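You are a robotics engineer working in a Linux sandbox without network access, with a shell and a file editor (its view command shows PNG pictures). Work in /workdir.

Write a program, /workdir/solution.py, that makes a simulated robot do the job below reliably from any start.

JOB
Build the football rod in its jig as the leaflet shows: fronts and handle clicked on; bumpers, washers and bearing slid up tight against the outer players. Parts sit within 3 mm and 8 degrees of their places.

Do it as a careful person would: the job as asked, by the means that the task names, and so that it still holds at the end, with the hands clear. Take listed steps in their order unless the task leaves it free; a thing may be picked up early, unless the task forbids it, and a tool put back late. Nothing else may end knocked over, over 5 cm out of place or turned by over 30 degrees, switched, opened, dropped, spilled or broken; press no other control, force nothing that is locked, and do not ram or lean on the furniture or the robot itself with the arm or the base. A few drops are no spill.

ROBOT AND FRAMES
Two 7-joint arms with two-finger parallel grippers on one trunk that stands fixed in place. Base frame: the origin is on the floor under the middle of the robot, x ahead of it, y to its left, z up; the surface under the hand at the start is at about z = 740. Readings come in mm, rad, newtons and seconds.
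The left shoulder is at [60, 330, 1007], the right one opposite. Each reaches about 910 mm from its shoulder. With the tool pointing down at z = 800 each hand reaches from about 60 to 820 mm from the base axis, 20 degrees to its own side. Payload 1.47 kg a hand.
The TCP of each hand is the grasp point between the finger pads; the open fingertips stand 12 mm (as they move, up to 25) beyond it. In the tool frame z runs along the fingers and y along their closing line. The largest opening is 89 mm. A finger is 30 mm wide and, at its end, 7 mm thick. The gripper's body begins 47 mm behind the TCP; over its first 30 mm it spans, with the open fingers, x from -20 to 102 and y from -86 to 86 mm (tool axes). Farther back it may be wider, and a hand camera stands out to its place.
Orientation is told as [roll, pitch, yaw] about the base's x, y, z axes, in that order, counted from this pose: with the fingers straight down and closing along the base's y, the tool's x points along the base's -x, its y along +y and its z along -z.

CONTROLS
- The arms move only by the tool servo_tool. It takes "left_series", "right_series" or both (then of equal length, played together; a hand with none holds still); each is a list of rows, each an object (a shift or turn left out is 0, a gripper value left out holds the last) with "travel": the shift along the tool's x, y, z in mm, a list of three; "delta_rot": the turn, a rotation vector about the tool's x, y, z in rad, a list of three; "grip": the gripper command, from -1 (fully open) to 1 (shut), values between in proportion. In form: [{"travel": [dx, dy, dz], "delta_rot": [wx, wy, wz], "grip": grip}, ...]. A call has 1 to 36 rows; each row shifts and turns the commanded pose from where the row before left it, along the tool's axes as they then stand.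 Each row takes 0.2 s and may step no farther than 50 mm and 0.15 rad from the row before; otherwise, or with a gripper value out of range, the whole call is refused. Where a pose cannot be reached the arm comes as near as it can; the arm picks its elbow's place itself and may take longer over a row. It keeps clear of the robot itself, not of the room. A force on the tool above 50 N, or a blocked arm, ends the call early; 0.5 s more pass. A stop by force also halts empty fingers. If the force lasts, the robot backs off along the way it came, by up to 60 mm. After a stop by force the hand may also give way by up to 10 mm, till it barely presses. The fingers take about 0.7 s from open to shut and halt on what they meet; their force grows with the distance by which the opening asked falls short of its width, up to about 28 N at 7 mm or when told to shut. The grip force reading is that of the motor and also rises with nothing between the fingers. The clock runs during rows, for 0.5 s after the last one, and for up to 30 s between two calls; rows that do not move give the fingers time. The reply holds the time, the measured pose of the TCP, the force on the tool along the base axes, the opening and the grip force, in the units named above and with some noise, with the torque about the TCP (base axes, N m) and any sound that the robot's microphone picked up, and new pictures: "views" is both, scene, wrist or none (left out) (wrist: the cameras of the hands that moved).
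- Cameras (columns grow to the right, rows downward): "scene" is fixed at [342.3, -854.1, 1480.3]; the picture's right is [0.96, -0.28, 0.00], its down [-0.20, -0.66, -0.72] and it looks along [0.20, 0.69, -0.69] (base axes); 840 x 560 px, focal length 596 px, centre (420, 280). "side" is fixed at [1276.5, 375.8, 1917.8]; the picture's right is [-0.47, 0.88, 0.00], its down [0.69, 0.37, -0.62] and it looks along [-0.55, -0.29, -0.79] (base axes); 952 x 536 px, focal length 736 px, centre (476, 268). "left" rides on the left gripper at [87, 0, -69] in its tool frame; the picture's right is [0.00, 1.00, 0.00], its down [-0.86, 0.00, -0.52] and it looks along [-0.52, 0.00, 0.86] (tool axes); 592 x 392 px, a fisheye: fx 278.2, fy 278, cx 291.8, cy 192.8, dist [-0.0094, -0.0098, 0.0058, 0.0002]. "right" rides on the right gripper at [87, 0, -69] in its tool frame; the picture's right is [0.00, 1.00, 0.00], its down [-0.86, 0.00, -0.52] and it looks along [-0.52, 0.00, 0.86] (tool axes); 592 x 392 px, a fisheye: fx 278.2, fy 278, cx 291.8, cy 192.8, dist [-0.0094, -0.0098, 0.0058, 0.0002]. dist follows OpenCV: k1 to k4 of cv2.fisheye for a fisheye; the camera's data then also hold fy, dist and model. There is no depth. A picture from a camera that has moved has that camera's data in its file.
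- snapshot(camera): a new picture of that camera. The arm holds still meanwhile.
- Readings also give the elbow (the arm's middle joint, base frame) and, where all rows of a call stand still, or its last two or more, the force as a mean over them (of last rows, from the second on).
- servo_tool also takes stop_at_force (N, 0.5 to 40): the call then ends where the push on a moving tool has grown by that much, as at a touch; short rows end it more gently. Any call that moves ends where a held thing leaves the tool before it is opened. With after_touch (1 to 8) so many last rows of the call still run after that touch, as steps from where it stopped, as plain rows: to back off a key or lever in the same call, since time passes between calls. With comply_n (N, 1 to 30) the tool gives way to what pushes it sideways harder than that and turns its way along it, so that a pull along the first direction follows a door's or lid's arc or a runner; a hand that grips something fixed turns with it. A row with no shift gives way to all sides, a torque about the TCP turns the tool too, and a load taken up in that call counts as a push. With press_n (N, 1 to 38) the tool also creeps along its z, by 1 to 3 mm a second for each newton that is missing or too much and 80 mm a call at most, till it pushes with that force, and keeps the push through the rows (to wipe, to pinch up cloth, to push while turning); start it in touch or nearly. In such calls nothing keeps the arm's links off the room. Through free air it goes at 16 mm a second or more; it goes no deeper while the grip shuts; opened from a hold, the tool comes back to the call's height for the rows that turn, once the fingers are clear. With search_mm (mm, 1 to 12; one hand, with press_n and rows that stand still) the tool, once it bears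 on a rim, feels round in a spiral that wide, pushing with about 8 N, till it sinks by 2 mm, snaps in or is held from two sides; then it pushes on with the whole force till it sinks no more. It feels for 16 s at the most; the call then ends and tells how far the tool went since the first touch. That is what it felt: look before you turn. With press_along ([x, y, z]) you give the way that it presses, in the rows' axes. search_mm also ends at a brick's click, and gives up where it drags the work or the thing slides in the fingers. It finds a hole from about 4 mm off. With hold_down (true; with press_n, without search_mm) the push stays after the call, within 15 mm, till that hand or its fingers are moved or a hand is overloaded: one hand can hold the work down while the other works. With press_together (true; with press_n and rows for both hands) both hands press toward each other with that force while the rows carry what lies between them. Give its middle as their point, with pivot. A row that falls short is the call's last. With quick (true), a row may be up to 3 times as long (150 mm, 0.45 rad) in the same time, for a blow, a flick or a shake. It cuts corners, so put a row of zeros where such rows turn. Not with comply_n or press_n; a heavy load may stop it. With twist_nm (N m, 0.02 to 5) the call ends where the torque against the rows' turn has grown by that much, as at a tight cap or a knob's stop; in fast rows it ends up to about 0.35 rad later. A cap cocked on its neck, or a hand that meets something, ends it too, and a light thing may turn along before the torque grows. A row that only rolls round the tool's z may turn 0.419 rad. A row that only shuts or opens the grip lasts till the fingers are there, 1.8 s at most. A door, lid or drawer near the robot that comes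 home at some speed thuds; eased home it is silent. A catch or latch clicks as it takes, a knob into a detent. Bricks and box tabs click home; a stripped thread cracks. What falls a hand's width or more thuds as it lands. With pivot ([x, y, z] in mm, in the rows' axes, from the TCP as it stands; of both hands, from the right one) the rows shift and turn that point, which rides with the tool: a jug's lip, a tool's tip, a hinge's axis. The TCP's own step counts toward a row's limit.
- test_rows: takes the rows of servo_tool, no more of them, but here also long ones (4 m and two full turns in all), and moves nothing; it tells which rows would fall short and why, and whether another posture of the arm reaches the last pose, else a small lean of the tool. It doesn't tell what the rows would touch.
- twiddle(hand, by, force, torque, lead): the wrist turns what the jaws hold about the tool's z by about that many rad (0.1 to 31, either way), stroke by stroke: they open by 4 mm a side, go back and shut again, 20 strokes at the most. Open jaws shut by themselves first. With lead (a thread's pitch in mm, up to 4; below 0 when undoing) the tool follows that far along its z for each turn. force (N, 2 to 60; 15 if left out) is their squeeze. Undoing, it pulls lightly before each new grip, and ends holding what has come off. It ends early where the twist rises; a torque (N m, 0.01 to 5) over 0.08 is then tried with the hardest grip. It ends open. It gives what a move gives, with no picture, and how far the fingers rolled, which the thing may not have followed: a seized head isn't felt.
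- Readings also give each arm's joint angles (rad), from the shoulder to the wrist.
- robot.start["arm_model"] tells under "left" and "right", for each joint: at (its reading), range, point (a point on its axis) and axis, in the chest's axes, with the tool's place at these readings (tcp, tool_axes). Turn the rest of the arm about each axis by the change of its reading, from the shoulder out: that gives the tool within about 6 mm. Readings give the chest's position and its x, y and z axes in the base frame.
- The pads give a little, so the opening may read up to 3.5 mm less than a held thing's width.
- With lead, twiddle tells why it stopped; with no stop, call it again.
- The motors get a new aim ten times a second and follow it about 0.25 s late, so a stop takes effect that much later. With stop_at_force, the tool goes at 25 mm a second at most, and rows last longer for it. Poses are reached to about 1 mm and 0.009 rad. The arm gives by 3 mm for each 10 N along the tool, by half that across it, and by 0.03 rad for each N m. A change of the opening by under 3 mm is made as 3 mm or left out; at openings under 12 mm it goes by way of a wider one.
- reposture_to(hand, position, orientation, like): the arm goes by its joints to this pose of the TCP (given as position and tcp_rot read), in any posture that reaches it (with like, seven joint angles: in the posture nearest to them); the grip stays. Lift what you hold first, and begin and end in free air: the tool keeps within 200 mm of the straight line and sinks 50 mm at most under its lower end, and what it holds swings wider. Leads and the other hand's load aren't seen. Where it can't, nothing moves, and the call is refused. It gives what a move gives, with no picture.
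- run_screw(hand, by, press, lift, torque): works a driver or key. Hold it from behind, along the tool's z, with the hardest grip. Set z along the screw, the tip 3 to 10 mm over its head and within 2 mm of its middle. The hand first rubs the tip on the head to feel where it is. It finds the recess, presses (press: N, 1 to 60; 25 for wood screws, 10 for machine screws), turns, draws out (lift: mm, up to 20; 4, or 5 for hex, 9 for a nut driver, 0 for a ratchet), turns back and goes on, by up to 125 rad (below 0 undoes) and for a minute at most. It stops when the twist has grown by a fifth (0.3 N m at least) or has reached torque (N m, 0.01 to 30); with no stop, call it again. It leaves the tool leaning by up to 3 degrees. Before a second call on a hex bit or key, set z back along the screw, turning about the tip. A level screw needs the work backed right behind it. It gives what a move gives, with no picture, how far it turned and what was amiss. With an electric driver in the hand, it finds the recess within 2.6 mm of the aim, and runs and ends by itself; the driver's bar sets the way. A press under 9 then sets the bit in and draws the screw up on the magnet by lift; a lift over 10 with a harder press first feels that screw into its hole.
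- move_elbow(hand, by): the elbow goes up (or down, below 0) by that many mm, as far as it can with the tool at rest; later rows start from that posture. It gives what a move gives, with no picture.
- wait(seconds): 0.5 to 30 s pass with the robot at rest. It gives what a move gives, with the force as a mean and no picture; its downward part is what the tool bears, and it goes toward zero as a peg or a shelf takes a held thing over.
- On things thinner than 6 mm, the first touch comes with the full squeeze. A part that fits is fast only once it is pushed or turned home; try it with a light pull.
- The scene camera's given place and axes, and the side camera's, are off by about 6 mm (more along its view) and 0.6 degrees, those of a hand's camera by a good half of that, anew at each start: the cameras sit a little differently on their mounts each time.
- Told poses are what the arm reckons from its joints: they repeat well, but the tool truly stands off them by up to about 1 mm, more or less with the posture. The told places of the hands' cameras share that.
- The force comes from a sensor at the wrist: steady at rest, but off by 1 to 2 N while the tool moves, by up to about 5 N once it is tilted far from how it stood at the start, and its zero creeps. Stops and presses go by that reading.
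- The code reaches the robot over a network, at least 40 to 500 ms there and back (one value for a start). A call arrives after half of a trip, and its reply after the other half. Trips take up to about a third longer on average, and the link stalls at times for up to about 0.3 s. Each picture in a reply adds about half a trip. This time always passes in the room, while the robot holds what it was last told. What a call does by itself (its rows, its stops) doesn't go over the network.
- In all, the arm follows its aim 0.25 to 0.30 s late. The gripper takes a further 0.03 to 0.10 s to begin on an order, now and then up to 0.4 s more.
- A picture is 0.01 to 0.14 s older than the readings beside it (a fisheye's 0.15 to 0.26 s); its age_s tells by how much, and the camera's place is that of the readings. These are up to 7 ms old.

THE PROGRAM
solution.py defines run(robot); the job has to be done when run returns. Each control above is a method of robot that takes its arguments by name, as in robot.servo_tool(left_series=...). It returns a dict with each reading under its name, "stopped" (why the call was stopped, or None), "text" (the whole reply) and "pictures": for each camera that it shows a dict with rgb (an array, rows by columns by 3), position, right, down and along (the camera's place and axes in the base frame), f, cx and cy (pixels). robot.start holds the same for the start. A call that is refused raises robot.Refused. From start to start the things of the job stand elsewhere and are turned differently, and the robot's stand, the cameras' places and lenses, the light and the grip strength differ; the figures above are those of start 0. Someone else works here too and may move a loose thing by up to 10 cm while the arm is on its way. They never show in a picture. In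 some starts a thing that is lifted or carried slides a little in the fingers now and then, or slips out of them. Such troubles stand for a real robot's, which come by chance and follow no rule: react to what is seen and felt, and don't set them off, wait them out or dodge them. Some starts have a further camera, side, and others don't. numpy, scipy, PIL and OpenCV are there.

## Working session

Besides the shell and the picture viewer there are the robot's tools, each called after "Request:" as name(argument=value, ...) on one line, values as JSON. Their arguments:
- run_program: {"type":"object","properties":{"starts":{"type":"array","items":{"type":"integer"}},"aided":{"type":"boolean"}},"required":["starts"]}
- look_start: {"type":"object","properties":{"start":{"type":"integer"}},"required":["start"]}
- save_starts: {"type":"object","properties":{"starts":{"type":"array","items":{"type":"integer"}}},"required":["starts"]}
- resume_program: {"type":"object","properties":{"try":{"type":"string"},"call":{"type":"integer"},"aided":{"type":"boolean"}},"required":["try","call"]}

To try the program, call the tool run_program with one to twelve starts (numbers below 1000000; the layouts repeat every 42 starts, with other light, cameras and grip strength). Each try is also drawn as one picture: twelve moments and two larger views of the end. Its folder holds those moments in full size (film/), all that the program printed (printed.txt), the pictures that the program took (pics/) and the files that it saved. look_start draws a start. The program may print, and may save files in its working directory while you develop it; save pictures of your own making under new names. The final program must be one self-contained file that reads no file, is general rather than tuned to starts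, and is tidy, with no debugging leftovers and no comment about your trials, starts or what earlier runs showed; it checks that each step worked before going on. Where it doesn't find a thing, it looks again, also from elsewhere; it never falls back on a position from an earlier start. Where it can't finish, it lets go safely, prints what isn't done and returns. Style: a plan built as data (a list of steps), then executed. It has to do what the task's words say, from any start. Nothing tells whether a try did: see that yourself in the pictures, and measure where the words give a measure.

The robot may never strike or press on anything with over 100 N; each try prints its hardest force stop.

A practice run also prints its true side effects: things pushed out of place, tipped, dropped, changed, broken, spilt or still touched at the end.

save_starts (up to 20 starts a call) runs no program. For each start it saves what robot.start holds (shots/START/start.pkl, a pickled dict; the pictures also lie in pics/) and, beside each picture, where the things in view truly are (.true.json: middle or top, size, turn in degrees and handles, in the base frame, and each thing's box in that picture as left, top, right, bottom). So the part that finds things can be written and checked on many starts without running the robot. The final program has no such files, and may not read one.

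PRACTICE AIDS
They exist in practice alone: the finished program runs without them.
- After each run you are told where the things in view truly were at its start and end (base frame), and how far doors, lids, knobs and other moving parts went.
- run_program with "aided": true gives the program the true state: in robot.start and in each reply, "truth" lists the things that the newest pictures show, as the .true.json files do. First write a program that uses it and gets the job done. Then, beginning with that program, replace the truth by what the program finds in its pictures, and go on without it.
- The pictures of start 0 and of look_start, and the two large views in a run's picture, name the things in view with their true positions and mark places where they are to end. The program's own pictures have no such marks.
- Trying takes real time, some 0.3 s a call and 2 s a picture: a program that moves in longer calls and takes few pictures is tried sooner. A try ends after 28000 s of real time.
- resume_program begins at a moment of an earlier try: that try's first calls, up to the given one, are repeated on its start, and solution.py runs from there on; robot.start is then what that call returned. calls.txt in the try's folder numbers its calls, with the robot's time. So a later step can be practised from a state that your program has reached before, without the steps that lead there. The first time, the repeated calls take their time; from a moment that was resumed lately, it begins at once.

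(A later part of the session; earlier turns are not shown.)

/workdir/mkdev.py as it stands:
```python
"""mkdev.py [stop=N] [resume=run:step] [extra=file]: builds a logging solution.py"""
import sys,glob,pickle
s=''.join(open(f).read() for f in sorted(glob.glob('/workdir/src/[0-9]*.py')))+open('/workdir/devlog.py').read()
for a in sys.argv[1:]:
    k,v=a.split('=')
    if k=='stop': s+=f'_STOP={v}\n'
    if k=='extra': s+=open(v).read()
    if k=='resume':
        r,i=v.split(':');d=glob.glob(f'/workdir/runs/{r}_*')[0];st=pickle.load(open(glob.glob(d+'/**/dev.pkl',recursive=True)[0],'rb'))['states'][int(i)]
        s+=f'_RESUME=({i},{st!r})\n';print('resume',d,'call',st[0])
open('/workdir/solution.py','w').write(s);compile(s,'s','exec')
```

View /workdir/start0/pics/000_scene.png

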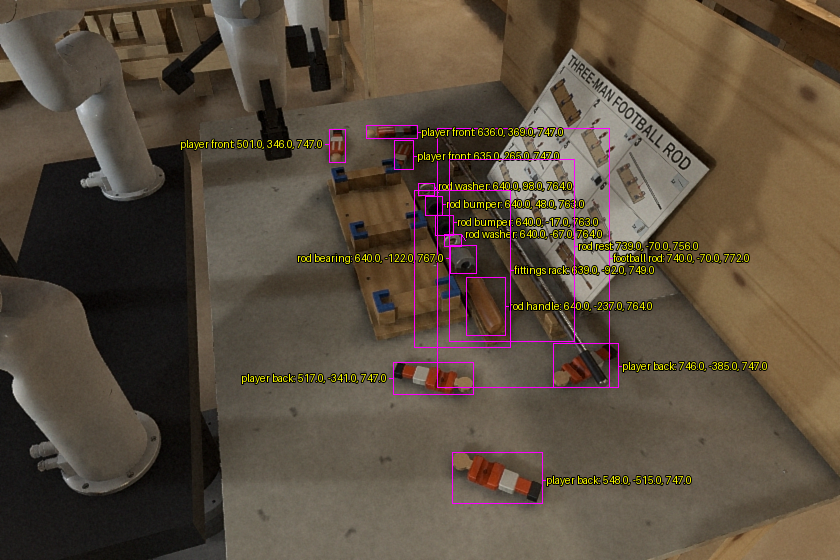

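```bash
cd /workdir; python mkdev.py stop=10; ls runs; cat dv2.py; cat lg.sh; cat mont.py
```

```text
002_start1
003_start0
004_start0
005_start0
006_start0
007_start1
008_start0
009_start0
010_start0
011_start0
012_start0
from dv import load,save,truth,glob,json,pickle
import glob as _g
for f in sorted(_g.glob('/workdir/src/[0-9]*.py')): exec(compile(open(f).read(),f,'exec'))
def draw(view,fit,s=2,gain=1.4):
    im=cv2.resize(np.clip(view.rgb*gain,0,255).astype(np.uint8),None,fx=s,fy=s,interpolation=cv2.INTER_CUBIC);k=0
    for v,pts,pix,acr,w in fit.matches:
        m=fit.miss[k:k+len(w)];k+=len(w)
        if v is view:
            for p,ww,mm in zip(pix+acr*m[:,None],w,m):
                cv2.circle(im,tuple(int(q) for q in (p+.5)*s),1 if s>2 else 0,(0,255,0) if ww>.3 and abs(mm)<1 else (255,0,255),-1)
    return im
ML,MR=np.load('/workdir/tmp/M0l.npy'),np.load('/workdir/tmp/M0r.npy')
def V0(run,n):
    f=glob.glob(f'/workdir/runs/{run}_start0/pics/{n:03d}_*.png')[0];p=load(f);return View(p,white_balance(load(f"/workdir/shots/0/pics/000_{f.split("_")[-1]}")),ML if 'left' in f else MR if 'right' in f else np.eye(4))
def grid(v,cx,cy,z,hx,hy,s=6,step=10,gain=1.8):
    A,B=np.meshgrid(np.arange(hx,-hx,-1/s),np.arange(hy,-hy,-1/s),indexing='ij')
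    im=np.clip(v.sample(v.pixels(np.stack([cx+A,cy+B,np.full_like(A,z)],-1)))*gain,0,255).astype(np.uint8)
    for a in np.arange(-hx//step*step+step,hx,step): im[int((hx-a)*s),::4]=(255,0,0) if a==0 else (255,255,0)
    for b in np.arange(-hy//step*step+step,hy,step): im[::4,int((hy-b)*s)]=(255,0,0) if b==0 else (255,255,0)
    return im
def tile(ims,cols,f='/workdir/tmp/a.png'):
    h=max(i.shape[0] for i in ims)+3;w=max(i.shape[1] for i in ims)+3
    ims=[cv2.copyMakeBorder(np.ascontiguousarray(i),0,h-i.shape[0],0,w-i.shape[1],0) for i in ims]
    while len(ims)%cols: ims.append(np.zeros_like(ims[0]))
    save(f,np.vstack([np.hstack(ims[i:i+cols]) for i in range(0,len(ims),cols)]))
CAM=pose((87,0,-69));CAM[:3,:3]=np.array([[0,1,0],[-.8556,0,-.5177],[-.5177,0,.8556]]).T
def VW(run,n,w):
    v=V0(run,n);v.tool=v.told@inverse(CAM);v.blockers=list(v.tool@finger_boxes(w));return v
def wire(im,v,boxes,s,col=(0,255,255)):
    for B in boxes:
        c=apply(B,corners((-1,1),(-1,1),(-1,1)))
        for i in range(8):
            for k in (1,2,4):
                if not i&k:
                    p=v.pixels(np.linspace(c[i],c[i|k],10));cv2.polylines(im,[((p+.5)*s).astype(np.int32)],False,col,1)
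    return im
def img(v,s=2,gain=1.4): return cv2.resize(np.clip(v.rgb*gain,0,255).astype(np.uint8),None,fx=s,fy=s,interpolation=cv2.INTER_CUBIC)
#!/bin/bash
# lg.sh run from to : compact log
sed -e 's/; the commanded pose[^"'"'"']*//' -e 's/the force on the tool changed by as much as was asked/FORCE/' -e 's/ q7=[-0-9.]*//' -e "s/'stop_at_force'/saf/" runs/$1*/printed.txt | cut -c1-${4:-210} | sed -n "$2,$3p"
import sys,cv2,numpy as np
# usage: mont.py out cols scale [rot] files...
out,cols,sc=sys.argv[1],int(sys.argv[2]),float(sys.argv[3]); fs=sys.argv[4:]
rot=False;crop=None
if fs[0]=='rot': rot=True; fs=fs[1:]
if fs[0].startswith('crop'): crop=[int(v) for v in fs[0][4:].split(',')]; fs=fs[1:]
ims=[]
for f in fs:
    im=cv2.imread(f)
    if crop: im=im[crop[1]:crop[3],crop[0]:crop[2]]
    if rot: im=im[::-1,::-1]
    im=cv2.resize(im,None,fx=sc,fy=sc,interpolation=cv2.INTER_CUBIC if sc>1 else cv2.INTER_AREA)
    cv2.putText(im,f.split('/')[-1][:-4],(4,14),0,.5,(0,255,255),1); ims.append(im)
h=max(i.shape[0] for i in ims);w=max(i.shape[1] for i in ims)
ims=[cv2.copyMakeBorder(i,0,h-i.shape[0],0,w-i.shape[1],0) for i in ims]
while len(ims)%cols: ims.append(np.zeros_like(ims[0]))
cv2.imwrite(out,np.vstack([np.hstack(ims[i:i+cols]) for i in range(0,len(ims),cols)]))
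```

Request:
run_program(starts=[1], aided=true)

```text
start 1: the program ran to its end; ended at 241 s after 131 calls; force stops 0; side effects: none; picture: runs/013_start1/film.png
truly, at the start (base frame, mm): player back middle [659.0, -424.0, 747.0], turned 19.0 degrees; player back middle [516.0, -483.0, 747.0], turned 46.0 degrees; player back middle [472.0, -366.0, 747.0], turned -111.0 degrees; football rod middle [739.0, -96.0, 772.0], turned 179.0 degrees; rod washer middle [645.0, 147.0, 764.0], turned -179.0 degrees; rod bumper middle [646.0, 97.0, 763.0], turned -179.0 degrees; rod bumper middle [647.0, 32.0, 763.0], turned -179.0 degrees; rod washer middle [648.0, -18.0, 764.0], turned -179.0 degrees; rod bearing middle [649.0, -73.0, 767.0], turned -179.0 degrees; player front middle [628.0, 291.0, 747.0], turned 156.0 degrees; player front middle [414.0, 258.0, 747.0], turned -20.0 degrees; player front middle [592.0, 469.0, 747.0], turned -20.0 degrees; rod handle middle [651.0, -188.0, 764.0], turned -179.0 degrees; fittings rack middle [648.0, -43.0, 749.0], turned -89.0 degrees
truly, at the end (base frame, mm): player back middle [532.0, 171.0, 789.0], turned -90.0 degrees; player back middle [532.0, -15.0, 789.0], turned -90.0 degrees; player back middle [524.0, 85.0, 760.0], turned -79.0 degrees; football rod middle [739.0, -96.0, 772.0], turned 179.0 degrees; rod washer middle [645.0, 147.0, 764.0], turned -179.0 degrees; rod bumper middle [646.0, 97.0, 763.0], turned -179.0 degrees; rod bumper middle [647.0, 32.0, 763.0], turned -179.0 degrees; rod washer middle [648.0, -18.0, 764.0], turned -179.0 degrees; rod bearing middle [649.0, -73.0, 767.0], turned -179.0 degrees; player front middle [628.0, 291.0, 747.0], turned 156.0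 degrees; player front middle [414.0, 258.0, 747.0], turned -20.0 degrees; player front middle [592.0, 469.0, 747.0], turned -20.0 degrees; rod handle middle [651.0, -188.0, 764.0], turned -179.0 degrees
13.2 781.7] truth [532.0, -15.0, 789.0] yaw -90.0 tilt 0 err [-1.6  1.8 -0.3]
STEP 8 lay the right back in its nest after call 130 t=235 cpu=38
  plan_grasp: None (0.0s)
  plan_grasp: None (0.0s)
  plan_grasp: None (0.0s)
  plan_grasp: None (0.0s)
  plan_grasp: None (0.0s)
  relay: False (0.2s)
  rake: False (0.0s)
lay the right back in its nest: no back can be taken hold of
  plan_grasp: None (0.0s)
  plan_grasp: None (0.0s)
  plan_grasp: None (0.0s)
  plan_grasp: None (0.0s)
  plan_grasp: None (0.0s)
  relay: False (0.2s)
  rake: False (0.0s)
lay the right back in its nest: no back can be taken hold of
  plan_grasp: None (0.0s)
  plan_grasp: None (0.0s)
  plan_grasp: None (0.0s)
  plan_grasp: None (0.0s)
  plan_grasp: None (0.0s)
  relay: False (0.2s)
  rake: False (0.0s)
lay the right back in its nest: no back can be taken hold of
  plan_grasp: None (0.0s)
  plan_grasp: None (0.0s)
  plan_grasp: None (0.0s)
  plan_grasp: None (0.0s)
  plan_grasp: None (0.0s)
  relay: False (0.2s)
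  rake: False (0.0s)
lay the right back in its nest: no back can be taken hold of
  plan_grasp: None (0.0s)
  plan_grasp: None (0.0s)
  plan_grasp: None (0.0s)
  plan_grasp: None (0.0s)
  plan_grasp: None (0.0s)
  relay: False (0.2s)
  rake: False (0.0s)
lay the right back in its nest: no back can be taken hold of
  plan_grasp: None (0.0s)
  plan_grasp: None (0.0s)
  plan_grasp: None (0.0s)
  plan_grasp: None (0.0s)
  plan_grasp: None (0.0s)
  relay: False (0.2s)
  rake: False (0.0s)
lay the right back in its nest: no back can be taken hold of
  plan_grasp: None (0.0s)
  plan_grasp: None (0.0s)
  plan_grasp: None (0.0s)
  plan_grasp: None (0.0s)
  plan_grasp: None (0.0s)
  relay: False (0.2s)
  rake: False (0.0s)
lay the right back in its nest: no back can be taken hold of
  plan_grasp: None (0.0s)
  plan_grasp: None (0.0s)
  plan_grasp: None (0.0s)
  plan_grasp: None (0.0s)
  plan_grasp: None (0.0s)
  relay: False (0.2s)
  rake: False (0.0s)
lay the right back in its nest: no back can be taken hold of
    #131 241s r n=17  p=[330.1, -479.7, 999.2] yaw=-1.57 lean=[ 0.01 -0.  ] w=43.3 g=0.1 F=[-0.2, 0.7, -0.6] 
Not done: lay the right back in its nest; lay the rod over the pins; click the right front on; click the middle front on; click the left front on; slide the left bumper on; slide the right bumper on; slide the left washer on; slide the right washer on; slide the bearing on; click the handle on; see that the right side is still tight; see that the left side is still tight
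```

```bash
cd /workdir; ./lg.sh 013 1 190 190
```

```text
STEP 0 find the jig after call 0 t=0 cpu=1
  scan in find_jig [(0.95, 534.0, -14.0), (0.75, 537.0, -201.0), (0.67, 532.0, 172.0), (0.44, 534.0, -6.0), (0.37, 640.0, -14.0)] 3.3s
  fit jig in find_jig a=0.83/227 d=[-0.9 -1.4  0. ] [-0.  -0.   0.3] at [533.1 -14.9 740. ] 
STEP 1 learn the left camera after call 0 t=0 cpu=4
    #1 7s r n=15  p=[330.0, -480.2, 1000.2] yaw=-1.57 lean=[-0.01  0.  ] w=88.8 g=0.1 F=[0.0, -0.2, -0.4] 
    #2 10s l n=9  p=[568.2, 180.5, 857.8] yaw=0.30 lean=[0. 0.] w=88.8 g=0.0 F=[0.1, 0.1, 0.1] 
  look #3 left by look_at/calibrate w=88.8
    #4 13s l n=12  p=[532.1, 208.2, 858.0] yaw=1.57 lean=[-0. -0.] w=88.8 g=0.0 F=[0.2, 0.1, 0.0] 
  look #5 left by look_at/calibrate w=88.8
    #6 17s l n=15  p=[495.1, 169.8, 858.3] yaw=3.14 lean=[-0. -0.] w=88.8 g=0.0 F=[0.4, -0.3, -0.1] 
  look #7 left by look_at/calibrate w=88.8
    #8 19s l n=6  p=[468.3, 179.7, 833.6] yaw=-3.14 lean=[-0.16 -0.47] w=88.8 g=0.1 F=[-0.1, -0.2, -0.1] 
  look #9 left by look_at/calibrate w=88.8
  mount [0.29 0.02 3.35] [ 0.0015 -0.0074  0.0075] jig [531.44 -14.6  740.38] -0.004
STEP 2 learn the right camera after call 9 t=19 cpu=5
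    #10 25s l n=19  p=[330.1, 480.6, 999.8] yaw=1.56 lean=[0. 0.] w=88.8 g=0.1 F=[0.2, -0.3, -0.2] 
    #11 29s r n=14  p=[566.3, -211.2, 858.9] yaw=-0.30 lean=[0. 0.] w=88.8 g=0.0 F=[0.0, 0.0, -0.6] 
  look #12 right by look_at/calibrate w=88.8
    #13 32s r n=12  p=[531.0, -237.3, 858.5] yaw=-1.57 lean=[ 0. -0.] w=88.8 g=0.0 F=[0.1, -0.1, -0.2] 
  look #14 right by look_at/calibrate w=88.8
    #15 36s r n=15  p=[492.8, -199.5, 858.0] yaw=-3.14 lean=[ 0. -0.] w=88.8 g=0.1 F=[0.0, 0.0, -0.6] 
  look #16 right by look_at/calibrate w=88.8
    #17 38s r n=6  p=[466.7, -206.9, 833.7] yaw=-3.14 lean=[ 0.14 -0.48] w=88.8 g=0.1 F=[-0.5, -0.3, -0.4] 
  look #18 right by look_at/calibrate w=88.8
  mount [ 2.79 -0.51 -1.37] [-0.0061 -0.0061  0.0034] jig [531.45 -13.92 739.49] -0.0026
STEP 3 find the rack and the rod after call 18 t=38 cpu=5
    #19 46s r n=31  p=[636.3, -53.7, 977.0] yaw=0.00 lean=[-0. -0.] w=88.8 g=0.0 F=[-0.4, 0.0, -0.5] 
  look #20 right by look_at/find_rack_and_rod w=88.8
  scan in find_rack_and_rod [(0.68, 646.0, -43.0), (0.48, 640.0, 70.0), (0.46, 727.0, -68.0), (0.45, 646.0, -109.0), (0.45, 727.0, -59.0)] 4.5s
  scan in find_rack_and_rod [(0.81, 738.0, -95.0), (0.79, 738.0, -128.0), (0.75, 739.0, -54.0), (0.75, 735.0, -147.0), (0.74, 735.0, -120.0)] 2.1s
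    #21 57s r n=15  p=[730.6, -447.5, 910.1] yaw=-1.57 lean=[ 0. -0.] w=88.8 g=0.0 F=[-0.1, 0.0, -0.6] 
  look #22 right by look_at/find_sleeve w=88.8
  scan in find_sleeve [(0.75, 733.0, -433.0), (0.71, 733.0, -436.0), (0.41, 741.0, -324.0), (0.13, 732.0, -508.0)] 0.0s
STEP 4 find the backs after call 22 t=57 cpu=12
    #23 60s r n=8  p=[519.8, -302.1, 990.9] yaw=-1.57 lean=[-0. -0.] w=88.8 g=0.0 F=[-0.2, 0.2, -0.5] 
  look #24 right by look_at/find_players w=88.8
  scan in spot_players [(0.86, 516.0, -481.0), (0.86, 470.0, -366.0), (0.83, 472.0, -364.0), (0.83, 658.0, -424.0), (0.67, 514.0, -486.0)] 1.7s
  fit back in spot_players a=0.92/77 d=[ 0.  0. -0.] [ 0.  -0.   0.1] at [ 513.1 -480.4  740. ] truth [516.0, -483.0, 747.0] yaw 46.0 tilt 0 err [-2.9  2.6 -0. ]
  fit back in spot_players a=0.85/81 d=[-0.  0. -0.] [0.  0.  0.1] at [ 470.8 -364.3  740. ] truth [472.0, -366.0, 747.0] yaw -111.0 tilt 0 err [-1.2  1.7 -0. ]
  fit back in spot_players a=0.90/73 d=[ 0.2  0.1 -0. ] [-0.   0.  -0.1] at [ 656.  -422.9  740. ] truth [659.0, -424.0, 747.0] yaw 19.0 tilt 0 err [-3.   1.1 -0. ]
  scan in spot_players [] 0.0s
STEP 5 find the fronts after call 24 t=60 cpu=14
    #25 65s r n=7  p=[329.6, -480.3, 1000.2] yaw=-1.57 lean=[-0. -0.] w=88.8 g=0.1 F=[-0.2, 0.2, -0.6] 
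    #26 67s l n=7  p=[520.9, 301.9, 991.0] yaw=1.57 lean=[ 0. -0.] w=88.8 g=0.0 F=[0.1, 0.0, -0.3] 
  look #27 left by look_at/find_players w=88.8
  scan in spot_players [(0.84, 416.0, 260.0), (0.79, 630.0, 290.0), (0.75, 594.0, 468.0), (0.5, 622.0, 265.0), (0.45, 614.0, 268.0)] 1.9s
  fit front in spot_players a=0.89/126 d=[-0.1  0.1  0. ] [-0.  -0.   0.2] at [414.6 259.3 740. ] truth [414.0, 258.0, 747.0] yaw -20.0 tilt 0 err [0.6 1.3 0. ]
  fit front in spot_players a=0.80/142 d=[ 0.2 -0.7 -0. ] [ 0.   0.  -0.8] at [628.  289.9 740. ] truth [628.0, 291.0, 747.0] yaw 156.0 tilt 0 err [ 0.  -1.1 -0. ]
  fit front in spot_players a=0.90/98 d=[0.3 0.  0. ] [ 0.  -0.   0.1] at [593.2 468.9 740. ] truth [592.0, 469.0, 747.0] yaw -20.0 tilt 0 err [ 1.2 -0.1 -0. ]
  scan in spot_players [(0.43, 631.0, 133.0)] 0.6s
STEP 6 lay the left back in its nest after call 27 t=67 cpu=17
  plan_grasp: right back [ 513. -480.] cost 0.34 tool [ 8.  0. 27.] [ 0. -0.  0.] yaw 3.1 open 48.0 (0.1s)
  plan_grasp: right back [ 471. -364.] cost 0.32 tool [ 8.  0. 27.] [ 0. -0.  0.] yaw 3.1 open 48.0 (0.0s)
  plan_grasp: right back [ 656. -423.] cost 0.41 tool [ 8.  0. 27.] [ 0. -0.  0.] yaw 3.1 open 48.0 (0.0s)
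    #28 72s l n=7  p=[329.6, 479.4, 999.4] yaw=1.57 lean=[ 0.   -0.01] w=88.8 g=0.0 F=[0.0, -0.5, -0.1] 
    #29 77s r n=20  p=[478.2, -367.4, 811.6] yaw=2.78 lean=[-0.  0.] w=48.4 g=0.1 F=[-0.1, 0.4, -0.3] 
  look #30 right by take/fetch w=48.4
  fit back in refit a=0.86/194 d=[ 1.3 -0.7 -0.1] [-0. -0. -0.] at [ 472.1 -365.1  739.9] truth [472.0, -366.0, 747.0] yaw -111.0 tilt 0 err [ 0.1  0.9 -0.1]
    #31 78s r n=1  p=[479.9, -368.0, 790.6] yaw=2.78 lean=[-0.  0.] w=48.4 g=0.1 F=[-0.2, 0.2, -0.3] 
    #32 80s r n=4 saf p=[479.1, -367.1, 766.9] yaw=2.78 lean=[-0.  0.] w=48.4 g=0.0 F=[0.3, -0.1, -0.5] 
    #33 82s r n=1  p=[479.2, -367.2, 766.9] yaw=2.78 lean=[-0.  0.] w=34.0 g=28.1 F=[0.1, 0.0, 1.6] 
    #34 89s r n=35  p=[533.3, 124.3, 825.1] yaw=3.11 lean=[-0.  0.] w=0.0 g=23.0 F=[-0.1, 0.2, -0.1] ['stopped in row 33 (right hand): the held thing left the tool']
    #35 90s r n=4  p=[526.6, 124.1, 915.0] yaw=3.14 lean=[-0.  0.] w=60.1 g=0.2 F=[-0.3, 0.1, -0.6] 
  look #36 right by look_at/search w=60.1
  scan in search [(0.86, 518.0, 84.0), (0.7, 520.0, 88.0), (0.5, 481.0, 73.0), (0.41, 481.0, 88.0), (0.39, 590.0, 54.0)] 1.5s
    #37 94s r n=4  p=[490.2, 83.5, 845.7] yaw=3.14 lean=[-0.  0.] w=60.1 g=0.1 F=[-0.1, 0.2, -0.4] 
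  look #38 right by look_at/examine w=60.1
    #39 98s r n=15  p=[517.8, 113.7, 844.6] yaw=1.57 lean=[ 0. -0.] w=60.1 g=0.1 F=[-0.4, 0.2, -0.6] 
  look #40 right by look_at/examine w=60.1
  fit back in examine a=0.55/385 d=[  5.1  -1.1 -11.3] [ 3.2  0.1 -3.4] at [523.4  85.7 765.3] truth [524.0, 85.0, 760.0] yaw -79.0 tilt 0 err [-0.7  1.1 -1.7]
  fit back in examine a=0.59/358 d=[ -1.6   5.2 -10.6] [ 1.8 -1.3  4.1] at [524.3  86.  764.6] truth [524.0, 85.0, 760.0] yaw -79.0 tilt 0 err [ 0.1  1.2 -2.4]
  fit back in examine a=0.59/398 d=[-1.   1.3 -0.3] [6.7 1.1 4.2] at [523.8  85.4 766.3] truth [524.0, 85.0, 760.0] yaw -79.0 tilt 0 err [-0.2  1.3 -0.7]
  fit back in examine a=0.60/397 d=[-2.4  0.8 -0.4] [5.9 0.6 4.2] at [523.9  85.5 766.4] truth [524.0, 85.0, 760.0] yaw -79.0 tilt 0 err [-0.2  1.2 -0.6]
  fit back in examine a=0.61/401 d=[-6.5 -1.1 17.3] [ 4.8  0.3 -3.4] at [523.9  85.6 766.7] truth [524.0, 85.0, 760.0] yaw -79.0 tilt 0 err [-0.1  1.2 -0.3]
  fit back in examine a=0.61/400 d=[ 2.1 -4.2 17.4] [5.6 0.6 4.1] at [523.9  85.6 766.6] truth [524.0, 85.0, 760.0] yaw -79.0 tilt 0 err [-0.2  1.2 -0.4]
  examine: True (4.7s)
lay the left back in its nest: the back slipped out of the fingers
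  plan_grasp: right back [ 513. -480.] cost 0.34 tool [ 8.  0. 27.] [ 0. -0.  0.] yaw 3.1 open 48.0 (0.0s)
  plan_grasp: None (0.0s)
  plan_grasp: right back [ 656. -423.] cost 0.41 tool [ 8.  0. 27.] [ 0. -0.  0.] yaw 3.1 open 48.0 (0.0s)
    #41 110s r n=34  p=[507.8, -474.6, 811.2] yaw=-0.77 lean=[0. 0.] w=48.0 g=0.1 F=[-0.1, 0.3, -0.5] 
  look #42 right by take/fetch w=48.0
  fit back in refit a=0.89/187 d=[ 1.1 -1.2  0. ] [-0. -0.  0.] at [ 514.2 -481.6  740. ] truth [516.0, -483.0, 747.0] yaw 46.0 tilt 0 err [-1.8  1.4  0. ]
    #43 112s r n=1  p=[508.7, -476.3, 790.9] yaw=-0.77 lean=[-0.  0.] w=48.0 g=0.0 F=[-0.1, 0.2, -0.2] 
    #44 112s r n=1  p=[508.4, -476.1, 791.0] yaw=-0.77 lean=[0. 0.] w=48.0 g=0.1 F=[-0.3, 0.3, -0.4] 
    #45 114s r n=4 saf p=[508.8, -476.2, 766.0] yaw=-0.77 lean=[-0.  0.] w=48.0 g=0.1 F=[-0.3, 0.3, -0.4] 
    #46 116s r n=1  p=[508.7, -476.1, 766.0] yaw=-0.77 lean=[0. 0.] w=34.0 g=27.6 F=[-0.2, 0.3, -0.3] 
    #47 117s r n=36  p=[508.9, -467.3, 824.6] yaw=-0.80 lean=[-0. -0.] w=0.0 g=22.5 F=[-0.2, 0.2, -0.3] ['stopped in row 5 (right hand): the held thing left the tool']
    #48 122s r n=21  p=[516.5, -473.0, 915.3] yaw=3.14 lean=[ 0. -0.] w=60.1 g=0.1 F=[0.1, 0.4, -0.4] 
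  look #49 right by look_at/search w=60.1
  scan in search [(0.92, 511.0, -488.0), (0.35, 532.0, -515.0), (0.3, 477.0, -455.0), (0.29, 552.0, -498.0), (0.25, 550.0, -537.0)] 1.6s
    #50 125s r n=3  p=[481.8, -488.3, 831.1] yaw=-3.14 lean=[-0.  0.] w=60.1 g=0.1 F=[-0.3, 0.0, -0.5] 
  look #51 right by look_at/examine w=60.1
    #52 129s r n=15  p=[512.0, -459.5, 830.7] yaw=1.57 lean=[0. 0.] w=60.1 g=0.0 F=[0.2, 0.4, -0.7] 
  look #53 right by look_at/examine w=60.1
  fit back in examine a=0.85/352 d=[ 0.1  1.4 -0.6] [-0.8 -0.7 -2.4] at [ 510.4 -489.   739.4] truth [511.0, -490.0, 748.0] yaw 50.0 tilt 0 err [-0.6  0.9 -1.6]
  fit back in examine a=0.86/352 d=[-1.   0.6 -0.5] [-0.6 -0.7 -2.4] at [ 510.4 -489.   739.5] truth [511.0, -490.0, 748.0] yaw 50.0 tilt 0 err [-0.6  0.9 -1.5]
  fit back in examine a=0.85/352 d=[ 0.1  1.4 -0.6] [-0.8 -0.7 -2.4] at [ 510.4 -489.   739.4] truth [511.0, -490.0, 748.0] yaw 50.0 tilt 0 err [-0.6  0.9 -1.6]
  fit back in examine a=0.66/355 d=[ 2.3 -3.5 11.1] [0.5 1.6 2.1] at [ 510.4 -489.4  754.9] truth [511.0, -490.0, 748.0] yaw 50.0 tilt 0 err [-0.8  0.7 -0.1]
  fit back in examine a=0.68/356 d=[ 1.5  2.8 11.1] [0.6 1.6 2.1] at [ 510.4 -489.3  754.9] truth [511.0, -490.0, 748.0] yaw 50.0 tilt 0 err [-0.8  0.7 -0.1]
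  examine: True (5.9s)
lay the left back in its nest: the back slipped out of the fingers
  plan_grasp: right back [ 510. -489.] cost 0.56 tool [ 8.  0. 27.] [ 0. -0.  0.] yaw 3.1 open 48.0 (0.0s)
  plan_grasp: None (0.0s)
  plan_grasp: right back [ 656. -423.] cost 0.41 tool [ 8.  0. 27.] [ 0. -0.  0.] yaw 3.1 open 48.0 (0.0s)
    #54 142s r n=30  p=[653.9, -415.2, 811.3] yaw=-1.24 lean=[-0.  0.] w=48.0 g=0.1 F=[-0.1, 0.0, -0.6] 
  look #55 right by take/fetch w=48.0
  fit back in refit a=0.88/189 d=[ 0.8 -0.1 -0. ] [-0.  -0.  -0.1] at [ 656.8 -423.   740. ] truth [659.0, -424.0, 747.0] yaw 19.0 tilt 0 err [-2.2  1.  -0. ]
    #56 143s r n=1  p=[655.1, -415.4, 791.3] yaw=-1.24 lean=[ 0. -0.] w=48.0 g=0.0 F=[-0.4, 0.9, -0.7] 
    #57 144s r n=1  p=[654.5, -415.5, 789.4] yaw=-1.24 lean=[0. 0.] w=48.0 g=0.1 F=[-0.3, 0.2, -0.7] 
    #58 145s r n=1  p=[654.4, -415.4, 790.5] yaw=-1.24 lean=[0. 0.] w=48.0 g=0.1 F=[-0.2, 0.2, -0.9] 
    #59 147s r n=3 saf p=[654.0, -415.0, 766.9] yaw=-1.24 lean=[0. 0.] w=48.0 g=0.0 F=[-0.2, 0.0, -0.6] 
    #60 148s r n=1  p=[654.0, -414.9, 766.9] yaw=-1.24 lean=[0. 0.] w=34.0 g=27.5 F=[-0.3, 0.1, -0.6] 
    #61 156s r n=36  p=[546.3, 136.3, 825.0] yaw=-3.03 lean=[0. 0.] w=34.0 g=27.9 F=[0.1, 0.1, -0.7] 
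    #62 157s r n=2  p=[540.3, 171.0, 825.2] yaw=3.14 lean=[0. 0.] w=34.0 g=27.8 F=[-0.1, 0.3, -1.0] 
  look #63 right by look_at_load/lay_half w=34.0
  fit back in look_at_load a=0.69/211 d=[-1.6 -0.3 -0.1] [-0.  -0.2  0.1] at [530.  171.4 798.5] truth [531.0, 170.0, 806.0] yaw -90.0 tilt 0 err [-1.   1.4 -0.5]
  fit back in look_at_load a=0.50/164 d=[ 5.4 -0.1 -5.2] [ 0.  -2.6 -0.5] at [527.9 171.  813.3] truth [531.0, 170.0, 806.0] yaw -90.0 tilt 0 err [-0.7  1.  13.9]
  fit back in look_at_load a=0.16/189 d=[ 1.3 -0.1 -2.3] [-0.  -0.3  0.3] at [525.9 171.2 806.7] truth [531.0, 170.0, 806.0] yaw -90.0 tilt 0 err [-5.   1.2  7.7]
  fit back in look_at_load a=0.29/193 d=[ 0.9  0.  -1.6] [ 0.  -1.8  0.4] at [528.4 171.1 804.1] truth [531.0, 170.0, 806.0] yaw -90.0 tilt 0 err [-4.4  1.2  4.9]
  fit back in look_at_load a=0.70/213 d=[ 5.4 -0.3 -2.9] [ 0.1 17.3  0.1] at [530.4 171.4 799.2] truth [531.0, 170.0, 806.0] yaw -90.0 tilt 0 err [-0.6  1.3  0.2]
  fit back in look_at_load a=0.69/214 d=[ 5.9 -0.3 -1.1] [-0.   0.2  0.1] at [530.6 171.3 799.3] truth [531.0, 170.0, 806.0] yaw -90.0 tilt 0 err [-0.4  1.3  0.3]
  fit back in look_at_load a=0.28/206 d=[ 4.4 -0.  -2.2] [ 0.1 -0.6  0.3] at [531.9 171.1 798.5] truth [531.0, 170.0, 806.0] yaw -90.0 tilt 0 err [-1.   1.1 -0.8]
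  fit back in look_at_load a=0.70/212 d=[ 3.6 -0.3 -8.5] [ 0.1 17.2  0.1] at [530.3 171.4 799. ] truth [531.0, 170.0, 806.0] yaw -90.0 tilt 0 err [-0.7  1.4  0. ]
  fit back in look_at_load a=0.71/214 d=[ 5.7 -0.3 -6.9] [0.1 0.1 0.1] at [530.4 171.4 799.2] truth [531.0, 170.0, 806.0] yaw -90.0 tilt 0 err [-0.6  1.3  0.2]
  fit back in look_at_load a=0.28/168 d=[ 2.8 -0.1 -0.4] [-0.   6.1 -0.3] at [532.3 171.1 789.3] truth [531.0, 170.0, 806.0] yaw -90.0 tilt 0 err [ -1.4   1.1 -10.3]
  fit back in look_at_load a=0.69/214 d=[ 0.9 -0.3  4.5] [-0.1 17.5  0.1] at [530.8 171.3 799.5] truth [531.0, 170.0, 806.0] yaw -90.0 tilt 0 err [-0.3  1.3  0.5]
  fit back in look_at_load a=0.68/211 d=[-0.8 -0.3  4.6] [-0.1  0.4  0.1] at [530.8 171.3 799.6] truth [531.0, 170.0, 806.0] yaw -90.0 tilt 0 err [-0.2  1.3  0.6]
  fit back in look_at_load a=0.30/211 d=[-0.7  0.1  2.1] [ 0.1 -0.   0.1] at [533.9 170.9 800. ] truth [531.0, 170.0, 806.0] yaw -90.0 tilt 0 err [0.9 0.9 0.7]
  fit back in look_at_load a=0.65/210 d=[-2.3 -0.3  1. ] [-0.  16.1  0. ] at [529.2 171.4 797.5] truth [531.0, 170.0, 806.0] yaw -90.0 tilt 0 err [-1.7  1.4 -1.5]
  fit back in look_at_load a=0.70/214 d=[-0.9 -0.3 -1.2] [-0.   0.3  0.1] at [530.7 171.3 799.5] truth [531.0, 170.0, 806.0] yaw -90.0 tilt 0 err [-0.3  1.3  0.5]
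  fit back in look_at_load a=0.29/187 d=[-0.3 -0.   3.8] [-0.   5.1 -0.1] at [535.3 171.  791.9] truth [531.0, 170.0, 806.0] yaw -90.0 tilt 0 err [ 1.7  1.  -7.6]
  fit back in look_at_load a=0.37/165 d=[ 4.  -0.1  3.2] [-0.  -0.3  0.6] at [533.4 171.2 792.1] truth [531.0, 170.0, 806.0] yaw -90.0 tilt 0 err [ 4.5  1.2 -7.2]
  fit back in look_at_load a=0.36/210 d=[ 0.1 -0.1  5.4] [ 0.  -6.1  0.2] at [530.2 171.1 787.9] truth [531.0, 170.0, 806.0] yaw -90.0 tilt 0 err [ -0.    1.1 -11.1]
  fit back in look_at_load a=0.59/176 d=[-2.  -0.1  2.6] [-0.1 -4.4 -0.5] at [531.4 171.  788. ] truth [531.0, 170.0, 806.0] yaw -90.0 tilt 0 err [ -1.2   1.  -11.1]
  fit back in look_at_load a=0.27/189 d=[-4.5 -0.   6.6] [-0.   1.2 -0.3] at [531.9 171.  800.6] truth [531.0, 170.0, 806.0] yaw -90.0 tilt 0 err [2.8 1.  1.3]
  fit back in look_at_load a=0.49/219 d=[-5.6 -0.2  4.1] [-0.1 -0.1  0.2] at [533.  171.2 800.3] truth [531.0, 170.0, 806.0] yaw -90.0 tilt 0 err [2.  1.2 1.3]
  fit back in look_at_load a=0.38/208 d=[-4.9  0.   9.5] [-0.1 -3.6 -0.3] at [536.4 171.  792.5] truth [531.0, 170.0, 806.0] yaw -90.0 tilt 0 err [ 3.7  1.  -6.7]
  fit back in look_at_load a=0.26/180 d=[-4.5 -0.   5.7] [ 0.  -0.8 -0.4] at [531.8 171.  795.7] truth [531.0, 170.0, 806.0] yaw -90.0 tilt 0 err [ 3.   1.  -3.7]
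  fit back in look_at_load a=0.41/218 d=[-4.3 -0.1  7.7] [ 0.  -4.9  0.1] at [533.5 171.1 790.8] truth [531.0, 170.0, 806.0] yaw -90.0 tilt 0 err [ 3.1  1.1 -8.2]
  fit back in look_at_load a=0.39/209 d=[-5.6 -0.   4.7] [-0.1 -4.8 -0.3] at [535.1 171.1 791.4] truth [531.0, 170.0, 806.0] yaw -90.0 tilt 0 err [ 2.6  1.1 -7.8]
  fit back in look_at_load a=0.38/170 d=[-2.3 -0.1  2.5] [-0.   0.2  0.6] at [534.1 171.1 792.8] truth [531.0, 170.0, 806.0] yaw -90.0 tilt 0 err [ 5.2  1.1 -6.6]
  fit back in look_at_load a=0.41/218 d=[-4.4 -0.1  2.3] [ 0.  -5.2  0. ] at [532.9 171.2 790.2] truth [531.0, 170.0, 806.0] yaw -90.0 tilt 0 err [ 2.5  1.2 -8.8]
  fit back in look_at_load a=0.24/192 d=[-2.7 -0.   4.7] [ 0.  -1.  -0.1] at [538.6 171.  785.4] truth [531.0, 170.0, 806.0] yaw -90.0 tilt 0 err [  5.7   1.  -13.8]
  fit jig in drift a=1.00/234 d=[-1.6  0.4  0.4] [ 0.  -0.   0.1] at [529.9 -13.5 739.9] 
    #64 160s r n=1  p=[540.2, 170.9, 821.4] yaw=3.14 lean=[ 0.   -0.01] w=34.0 g=28.2 F=[-0.5, 0.3, -0.8] 
    #65 161s r n=1  p=[539.9, 171.2, 821.2] yaw=3.14 lean=[ 0.   -0.01] w=34.0 g=28.3 F=[-0.2, 0.5, -0.6] 
    #66 162s r n=1  p=[540.8, 171.7, 819.7] yaw=3.14 lean=[ 0.   -0.01] w=34.0 g=27.7 F=[-0.2, 0.5, -0.8] 
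    #67 163s r n=1  p=[540.0, 171.4, 821.0] yaw=3.14 lean=[ 0.   -0.01] w=34.0 g=28.1 F=[-0.1, 0.6, -0.9] 
    #68 165s r n=6 saf p=[541.1, 171.0, 815.4] yaw=3.14 lean=[ 0.   -0.01] w=34.0 g=27.8 F=[1.1, 0.7, -0.6] ['stopped in row 6 (right hand): FORCE']
  lower: high 6.7 (0.0s)
    #69 166s r n=2  p=[540.4, 171.2, 825.8] yaw=-3.13 lean=[-0.   -0.01] w=34.0 g=27.9 F=[-0.2, 0.3, -0.8] 
  look #70 right by look_at_load/lay_half w=34.0
  fit back in look_at_load a=0.71/212 d=[ 0.5 -0.1 -0. ] [0.  0.1 0.1] at [530.9 171.6 799. ] truth [531.0, 170.0, 806.0] yaw -90.0 tilt 1 err [-0.1  1.6 -0. ]
  fit back in look_at_load a=0.68/212 d=[ 1.1 -0.1 -0.7] [-0.   0.6  0.2] at [531.5 171.6 799.6] truth [531.0, 170.0, 806.0] yaw -90.0 tilt 1 err [0.4 1.6 0.6]
  fit jig in drift a=0.98/240 d=[-1.4  0.5  0.2] [ 0. -0.  0.] at [530.1 -13.4 739.7] 
    #71 167s r n=1  p=[539.4, 171.9, 821.3] yaw=-3.14 lean=[-0. -0.] w=34.0 g=27.5 F=[-0.1, 0.3, -1.0] 
    #72 168s r n=1  p=[540.1, 170.7, 820.2] yaw=-3.13 lean=[-0.01 -0.  ] w=34.0 g=27.8 F=[-0.2, 0.3, -0.9] 
    #73 169s r n=1  p=[539.8, 170.9, 820.1] yaw=-3.13 lean=[-0.01 -0.  ] w=34.0 g=27.8 F=[-0.3, 0.2, -0.9] 
    #74 170s r n=1  p=[539.8, 170.9, 820.1] yaw=-3.13 lean=[-0.01 -0.  ] w=34.0 g=28.1 F=[-0.5, 0.3, -0.8] 
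    #75 171s r n=6 saf p=[541.0, 170.9, 816.0] yaw=-3.14 lean=[-0. -0.] w=34.0 g=27.6 F=[0.3, 0.9, -0.3] ['stopped in row 5 (right hand): FORCE']
  lower: high 7.6 (0.0s)
    #76 172s r n=2  p=[540.3, 170.7, 825.3] yaw=-3.14 lean=[-0.   -0.01] w=34.0 g=27.6 F=[-0.5, 0.5, -0.9] 
  look #77 right by look_at_load/lay_half w=34.0
  fit back in look_at_load a=0.74/212 d=[-0.1 -0.1 -0.1] [ 0.  -0.  -0.1] at [530.7 171.2 798.6] truth [531.0, 170.0, 806.0] yaw -90.0 tilt 0 err [-0.3  1.2 -0.4]
  fit back in look_at_load a=0.70/212 d=[ 0.5 -0.1 -0.8] [-0.   0.4 -0.1] at [531.4 171.1 799.3] truth [531.0, 170.0, 806.0] yaw -90.0 tilt 0 err [0.3 1.2 0.3]
  fit jig in drift a=0.99/240 d=[-1.3  0.4  0.1] [0.  0.  0.1] at [530.2 -13.5 739.6] 
    #78 174s r n=1  p=[541.0, 170.8, 820.6] yaw=3.14 lean=[ 0.   -0.01] w=34.0 g=27.8 F=[-0.8, 0.4, -0.7] 
    #79 174s r n=1  p=[541.8, 170.8, 820.0] yaw=3.14 lean=[ 0. -0.] w=34.0 g=28.1 F=[-1.0, 0.5, -1.1] 
    #80 175s r n=1  p=[541.7, 170.9, 820.1] yaw=3.14 lean=[ 0. -0.] w=34.0 g=27.8 F=[-0.9, 0.5, -0.9] 
    #81 176s r n=1  p=[540.0, 171.4, 820.4] yaw=3.14 lean=[ 0. -0.] w=34.0 g=27.4 F=[-0.4, 0.5, -0.9] 
    #82 178s r n=6 saf p=[541.2, 171.2, 815.4] yaw=3.14 lean=[ 0.   -0.01] w=34.0 g=27.4 F=[0.0, 0.2, -0.7] ['stopped in row 5 (right hand): FORCE']
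  lower: high 7.1 (0.0s)
    #83 179s r n=2  p=[541.0, 170.9, 825.4] yaw=-3.14 lean=[-0.   -0.01] w=34.0 g=27.6 F=[-0.7, 0.7, -0.9] 
  look #84 right by look_at_load/lay_half w=34.0
  fit back in look_at_load a=0.74/212 d=[ 0.2  0.5 -0. ] [0. 0. 0.] at [531.5 170.9 798.7] truth [532.0, 170.0, 806.0] yaw -90.0 tilt 0 err [-0.5  0.9 -0.3]
  fit back in look_at_load a=0.68/211 d=[ 0.7  0.5 -0.7] [-0.   0.4  0.1] at [532.1 170.9 799.4] truth [532.0, 170.0, 806.0] yaw -90.0 tilt 0 err [0.1 0.9 0.4]
  fit jig in drift a=0.98/236 d=[-1.4 -0.3 -0.1] [0. 0. 0.] at [530.1 -14.2 739.4] 
    #85 180s r n=1  p=[538.0, 170.8, 820.3] yaw=-3.14 lean=[-0.   -0.01] w=34.0 g=27.6 F=[-0.2, 0.2, -0.7] 
    #86 181s r n=1  p=[538.1, 170.7, 820.5] yaw=-3.14 lean=[-0.   -0.01] w=34.0 g=28.2 F=[-0.1, 0.2, -0.7] 
    #87 182s r n=1  p=[539.6, 170.2, 819.7] yaw=-3.14 lean=[-0.   -0.01] w=34.0 g=27.9 F=[-0.3, 0.5, -0.7] 
    #88 183s r n=1  p=[538.8, 171.3, 820.2] yaw=-3.14 lean=[-0.   -0.01] w=34.0 g=28.3 F=[-0.2, 0.3, -0.7] 
    #89 184s r n=6 saf p=[540.2, 170.8, 816.9] yaw=-3.14 lean=[-0.   -0.01] w=34.0 g=28.2 F=[0.7, 0.2, -0.1] ['stopped in row 5 (right hand): FORCE']
  lower: high 8.8 (0.0s)
    #90 185s r n=2  p=[540.2, 170.9, 824.9] yaw=-3.14 lean=[-0.   -0.01] w=34.0 g=27.5 F=[-0.3, 0.3, -1.0] 
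  look #91 right by look_at_load/lay_half w=34.0
  fit back in look_at_load a=0.71/214 d=[-0.3 -0.4 -0.1] [-0.  -0.  -0.1] at [530.4 171.2 798.3] truth [531.0, 170.0, 805.0] yaw -90.0 tilt 0 err [-0.6  1.2  0.3]
  fit back in look_at_load a=0.69/214 d=[ 0.1 -0.3 -0.6] [-0.1  0.2 -0.1] at [530.9 171.2 798.8] truth [531.0, 170.0, 805.0] yaw -90.0 tilt 0 err [-0.2  1.2  0.8]
  fit jig in drift a=0.95/234 d=[-1.4  0.4  0.1] [ 0. -0.  0.] at [530.  -13.5 739.6] 
    #92 187s r n=1  p=[539.0, 172.9, 820.6] yaw=-3.14 lean=[-0.   -0.01] w=34.0 g=27.7 F=[-0.5, 0.4, -0.9] 
```

```bash
cd /workdir; grep -v "in look_at_load" runs/013*/printed.txt | sed -n '/#92 /,/STEP 8/p' | cut -c1-190; ls runs/013*/pics
```

```text
    #92 187s r n=1  p=[539.0, 172.9, 820.6] yaw=-3.14 lean=[-0.   -0.01] w=34.0 g=27.7 F=[-0.5, 0.4, -0.9] 
    #93 188s r n=1  p=[539.7, 171.5, 820.0] yaw=-3.14 lean=[-0.   -0.01] w=34.0 g=27.5 F=[-0.3, 0.6, -1.1] 
    #94 188s r n=1  p=[540.1, 172.8, 820.2] yaw=-3.14 lean=[-0.   -0.01] w=34.0 g=27.7 F=[-0.3, 0.3, -0.7] 
    #95 189s r n=1  p=[539.9, 172.8, 820.1] yaw=-3.14 lean=[-0.   -0.01] w=34.0 g=27.2 F=[-0.3, 0.3, -0.7] 
    #96 191s r n=6 saf p=[540.5, 172.4, 816.1] yaw=-3.14 lean=[-0. -0.] w=34.0 g=27.6 F=[-0.2, -0.1, -0.6] ['stopped in row 5 (right hand): the force on the tool changed by as much as was as
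  lower: high 7.9 (0.0s)
    #97 192s r n=2  p=[541.3, 170.7, 825.2] yaw=-3.14 lean=[-0. -0.] w=34.0 g=28.2 F=[-0.4, 0.3, -1.1] 
  look #98 right by look_at_load/lay_half w=34.0
  fit jig in drift a=1.00/237 d=[-1.3  0.2  0.1] [0. 0. 0.] at [530.1 -13.8 739.6] 
    #99 195s r n=1  p=[540.1, 169.5, 820.5] yaw=-3.14 lean=[ 0.   -0.01] w=34.0 g=27.9 F=[-0.3, 0.4, -1.1] 
    #100 196s r n=1  p=[540.4, 169.3, 821.0] yaw=-3.14 lean=[ 0.01 -0.01] w=34.0 g=27.7 F=[-0.4, 0.3, -0.9] 
    #101 197s r n=1  p=[540.4, 169.4, 819.7] yaw=3.14 lean=[ 0.   -0.01] w=34.0 g=28.1 F=[-0.2, 0.3, -0.9] 
    #102 198s r n=1  p=[540.5, 170.0, 819.6] yaw=-3.14 lean=[ 0.   -0.01] w=34.0 g=28.1 F=[-0.3, -0.2, -1.1] 
    #103 200s r n=6 saf p=[540.9, 170.5, 815.7] yaw=-3.14 lean=[ 0.01 -0.01] w=34.0 g=28.4 F=[-0.2, 0.4, -0.8] ['stopped in row 5 (right hand): the force on the tool changed by as much as wa
  lower: high 7.6 (0.0s)
    #104 201s r n=2  p=[541.7, 170.0, 825.4] yaw=3.14 lean=[-0.01 -0.01] w=34.0 g=28.0 F=[-0.3, 0.5, -0.7] 
  look #105 right by look_at_load/lay_half w=34.0
  fit jig in drift a=1.00/236 d=[-1.4  0.5  0.1] [0. 0. 0.] at [530.1 -13.4 739.6] 
    #106 202s r n=1  p=[541.3, 171.0, 819.5] yaw=3.14 lean=[ 0.   -0.01] w=34.0 g=27.8 F=[-0.5, 0.1, -0.5] 
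    #107 203s r n=1  p=[541.9, 171.7, 820.9] yaw=-3.14 lean=[ 0.   -0.01] w=34.0 g=27.9 F=[0.0, 0.1, -1.0] 
    #108 204s r n=1  p=[542.6, 170.6, 819.6] yaw=-3.14 lean=[ 0.   -0.01] w=34.0 g=28.1 F=[-0.2, 0.2, -0.7] 
    #109 204s r n=1  p=[541.1, 171.1, 820.5] yaw=-3.14 lean=[ 0.   -0.01] w=34.0 g=27.7 F=[0.2, 0.4, -0.9] 
    #110 207s r n=6 saf p=[541.5, 171.4, 809.0] yaw=-3.14 lean=[ 0.   -0.01] w=34.0 g=27.4 F=[-0.5, -0.1, -0.3] ['stopped in row 6 (right hand): the force on the tool changed by as much as w
  lower: high 1.0 (0.0s)
    #111 208s r n=1  p=[541.5, 171.3, 808.9] yaw=-3.14 lean=[ 0.   -0.01] w=43.3 g=0.1 F=[-0.3, 0.3, -0.9] 
    #112 209s r n=2  p=[541.5, 171.6, 843.8] yaw=-3.14 lean=[ 0.   -0.01] w=43.5 g=0.0 F=[-0.2, 0.1, -0.8] 
  look #113 right by check_half/lay_half w=43.5
  fit jig in drift a=1.00/242 d=[-1.3  0.2  0.2] [0. 0. 0.] at [530.2 -13.7 739.7] 
  fit back in check_half a=0.76/194 d=[0.3 0.4 0.2] [-0.3  1.3 -0. ] at [530.9 171.6 781.9] truth [532.0, 171.0, 789.0] yaw -90.0 tilt 0 err [-1.   0.7 -0.1]
STEP 7 lay the middle back in its nest after call 113 t=209 cpu=37
  plan_grasp: right back [ 510. -489.] cost 0.56 tool [ 8.  0. 27.] [ 0. -0.  0.] yaw 3.1 open 48.0 (0.1s)
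  plan_grasp: None (0.0s)
    #114 214s r n=22  p=[503.4, -486.1, 811.6] yaw=-0.70 lean=[0.01 0.01] w=48.4 g=0.0 F=[-0.3, 0.4, -0.6] 
  look #115 right by take/fetch w=48.4
  fit back in refit a=0.87/187 d=[-0.9  0.   0.1] [-0.  -0.  -0.1] at [ 509.5 -489.   739.5] truth [511.0, -490.0, 748.0] yaw 50.0 tilt 0 err [-1.5  0.9 -1.5]
    #116 216s r n=1  p=[503.0, -484.9, 791.8] yaw=-0.70 lean=[0.01 0.  ] w=48.4 g=0.1 F=[0.2, 0.2, -0.8] 
    #117 216s r n=1  p=[503.8, -484.5, 789.7] yaw=-0.70 lean=[0.01 0.01] w=48.4 g=0.0 F=[-0.1, 0.4, -0.7] 
    #118 217s r n=1  p=[503.9, -484.5, 790.0] yaw=-0.70 lean=[0.01 0.01] w=48.4 g=0.0 F=[0.0, 0.3, -0.6] 
    #119 219s r n=4 saf p=[502.8, -484.8, 766.2] yaw=-0.70 lean=[0.01 0.01] w=48.4 g=0.0 F=[-0.2, 0.3, -0.6] 
    #120 220s r n=1  p=[502.8, -484.8, 766.1] yaw=-0.70 lean=[0.01 0.01] w=34.0 g=28.0 F=[-0.1, 0.3, -0.5] 
    #121 227s r n=31  p=[539.2, -13.8, 825.9] yaw=3.14 lean=[-0. -0.] w=34.0 g=28.1 F=[-0.2, 0.5, -0.5] 
  look #122 right by look_at_load/lay_half w=34.0
  fit jig in drift a=0.99/279 d=[-0.8  0.4  0.1] [ 0.  -0.   0.1] at [530.6 -13.5 739.6] 
    #123 229s r n=1  p=[539.4, -13.7, 820.2] yaw=3.14 lean=[ 0.   -0.01] w=34.0 g=28.2 F=[-0.2, 0.1, -1.0] 
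    #124 229s r n=1  p=[539.8, -14.1, 820.2] yaw=3.14 lean=[ 0.   -0.01] w=34.0 g=28.4 F=[-0.1, 0.2, -1.1] 
    #125 230s r n=1  p=[540.7, -13.7, 820.1] yaw=3.14 lean=[ 0.   -0.01] w=34.0 g=28.0 F=[-0.2, 0.2, -1.1] 
    #126 231s r n=1  p=[540.6, -13.8, 820.1] yaw=3.14 lean=[ 0.   -0.01] w=34.0 g=27.8 F=[-0.3, 0.1, -1.0] 
    #127 233s r n=6 saf p=[541.0, -13.9, 808.1] yaw=3.14 lean=[ 0.   -0.01] w=34.0 g=27.8 F=[1.9, 0.3, 1.2] 
  lower: high 0.1 (0.0s)
    #128 234s r n=1  p=[540.0, -13.7, 806.3] yaw=3.14 lean=[ 0.   -0.01] w=43.3 g=0.1 F=[-0.2, 0.2, -0.7] 
    #129 235s r n=2  p=[539.7, -13.9, 841.8] yaw=3.14 lean=[ 0.   -0.01] w=43.3 g=0.0 F=[-0.3, 0.1, -1.0] 
  look #130 right by check_half/lay_half w=43.3
  fit jig in drift a=0.99/293 d=[-0.7  0.5 -0. ] [0.  0.  0.1] at [530.7 -13.4 739.5] 
  fit back in check_half a=0.74/200 d=[-0.5  0.2  0.2] [-0.1  1.4 -0.2] at [530.2 -13.2 781.7] truth [532.0, -15.0, 789.0] yaw -90.0 tilt 0 err [-1.6  1.8 -0.3]
STEP 8 lay the right back in its nest after call 130 t=235 cpu=38
000_left.json
000_left.png
000_right.json
000_right.png
000_scene.json
000_scene.png
000_side.json
000_side.png
004_left.json
004_left.png
007_left.json
007_left.png
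009_left.json
009_left.png
012_left.json
012_left.png
016_right.json
016_right.png
019_right.json
019_right.png
021_right.json
021_right.png
024_right.json
024_right.png
027_right.json
027_right.png
030_right.json
030_right.png
032_right.json
032_right.png
036_left.json
036_left.png
040_right.json
040_right.png
048_right.json
048_right.png
050_right.json
050_right.png
053_right.json
053_right.png
056_right.json
056_right.png
064_right.json
064_right.png
067_right.json
067_right.png
069_right.json
069_right.png
072_right.json
072_right.png
081_right.json
081_right.png
089_right.json
089_right.png
096_right.json
096_right.png
104_right.json
104_right.png
112_right.json
112_right.png
119_right.json
119_right.png
127_right.json
127_right.png
136_right.json
136_right.png
138_right.json
138_right.png
146_right.json
146_right.png
155_right.json
155_right.png
```

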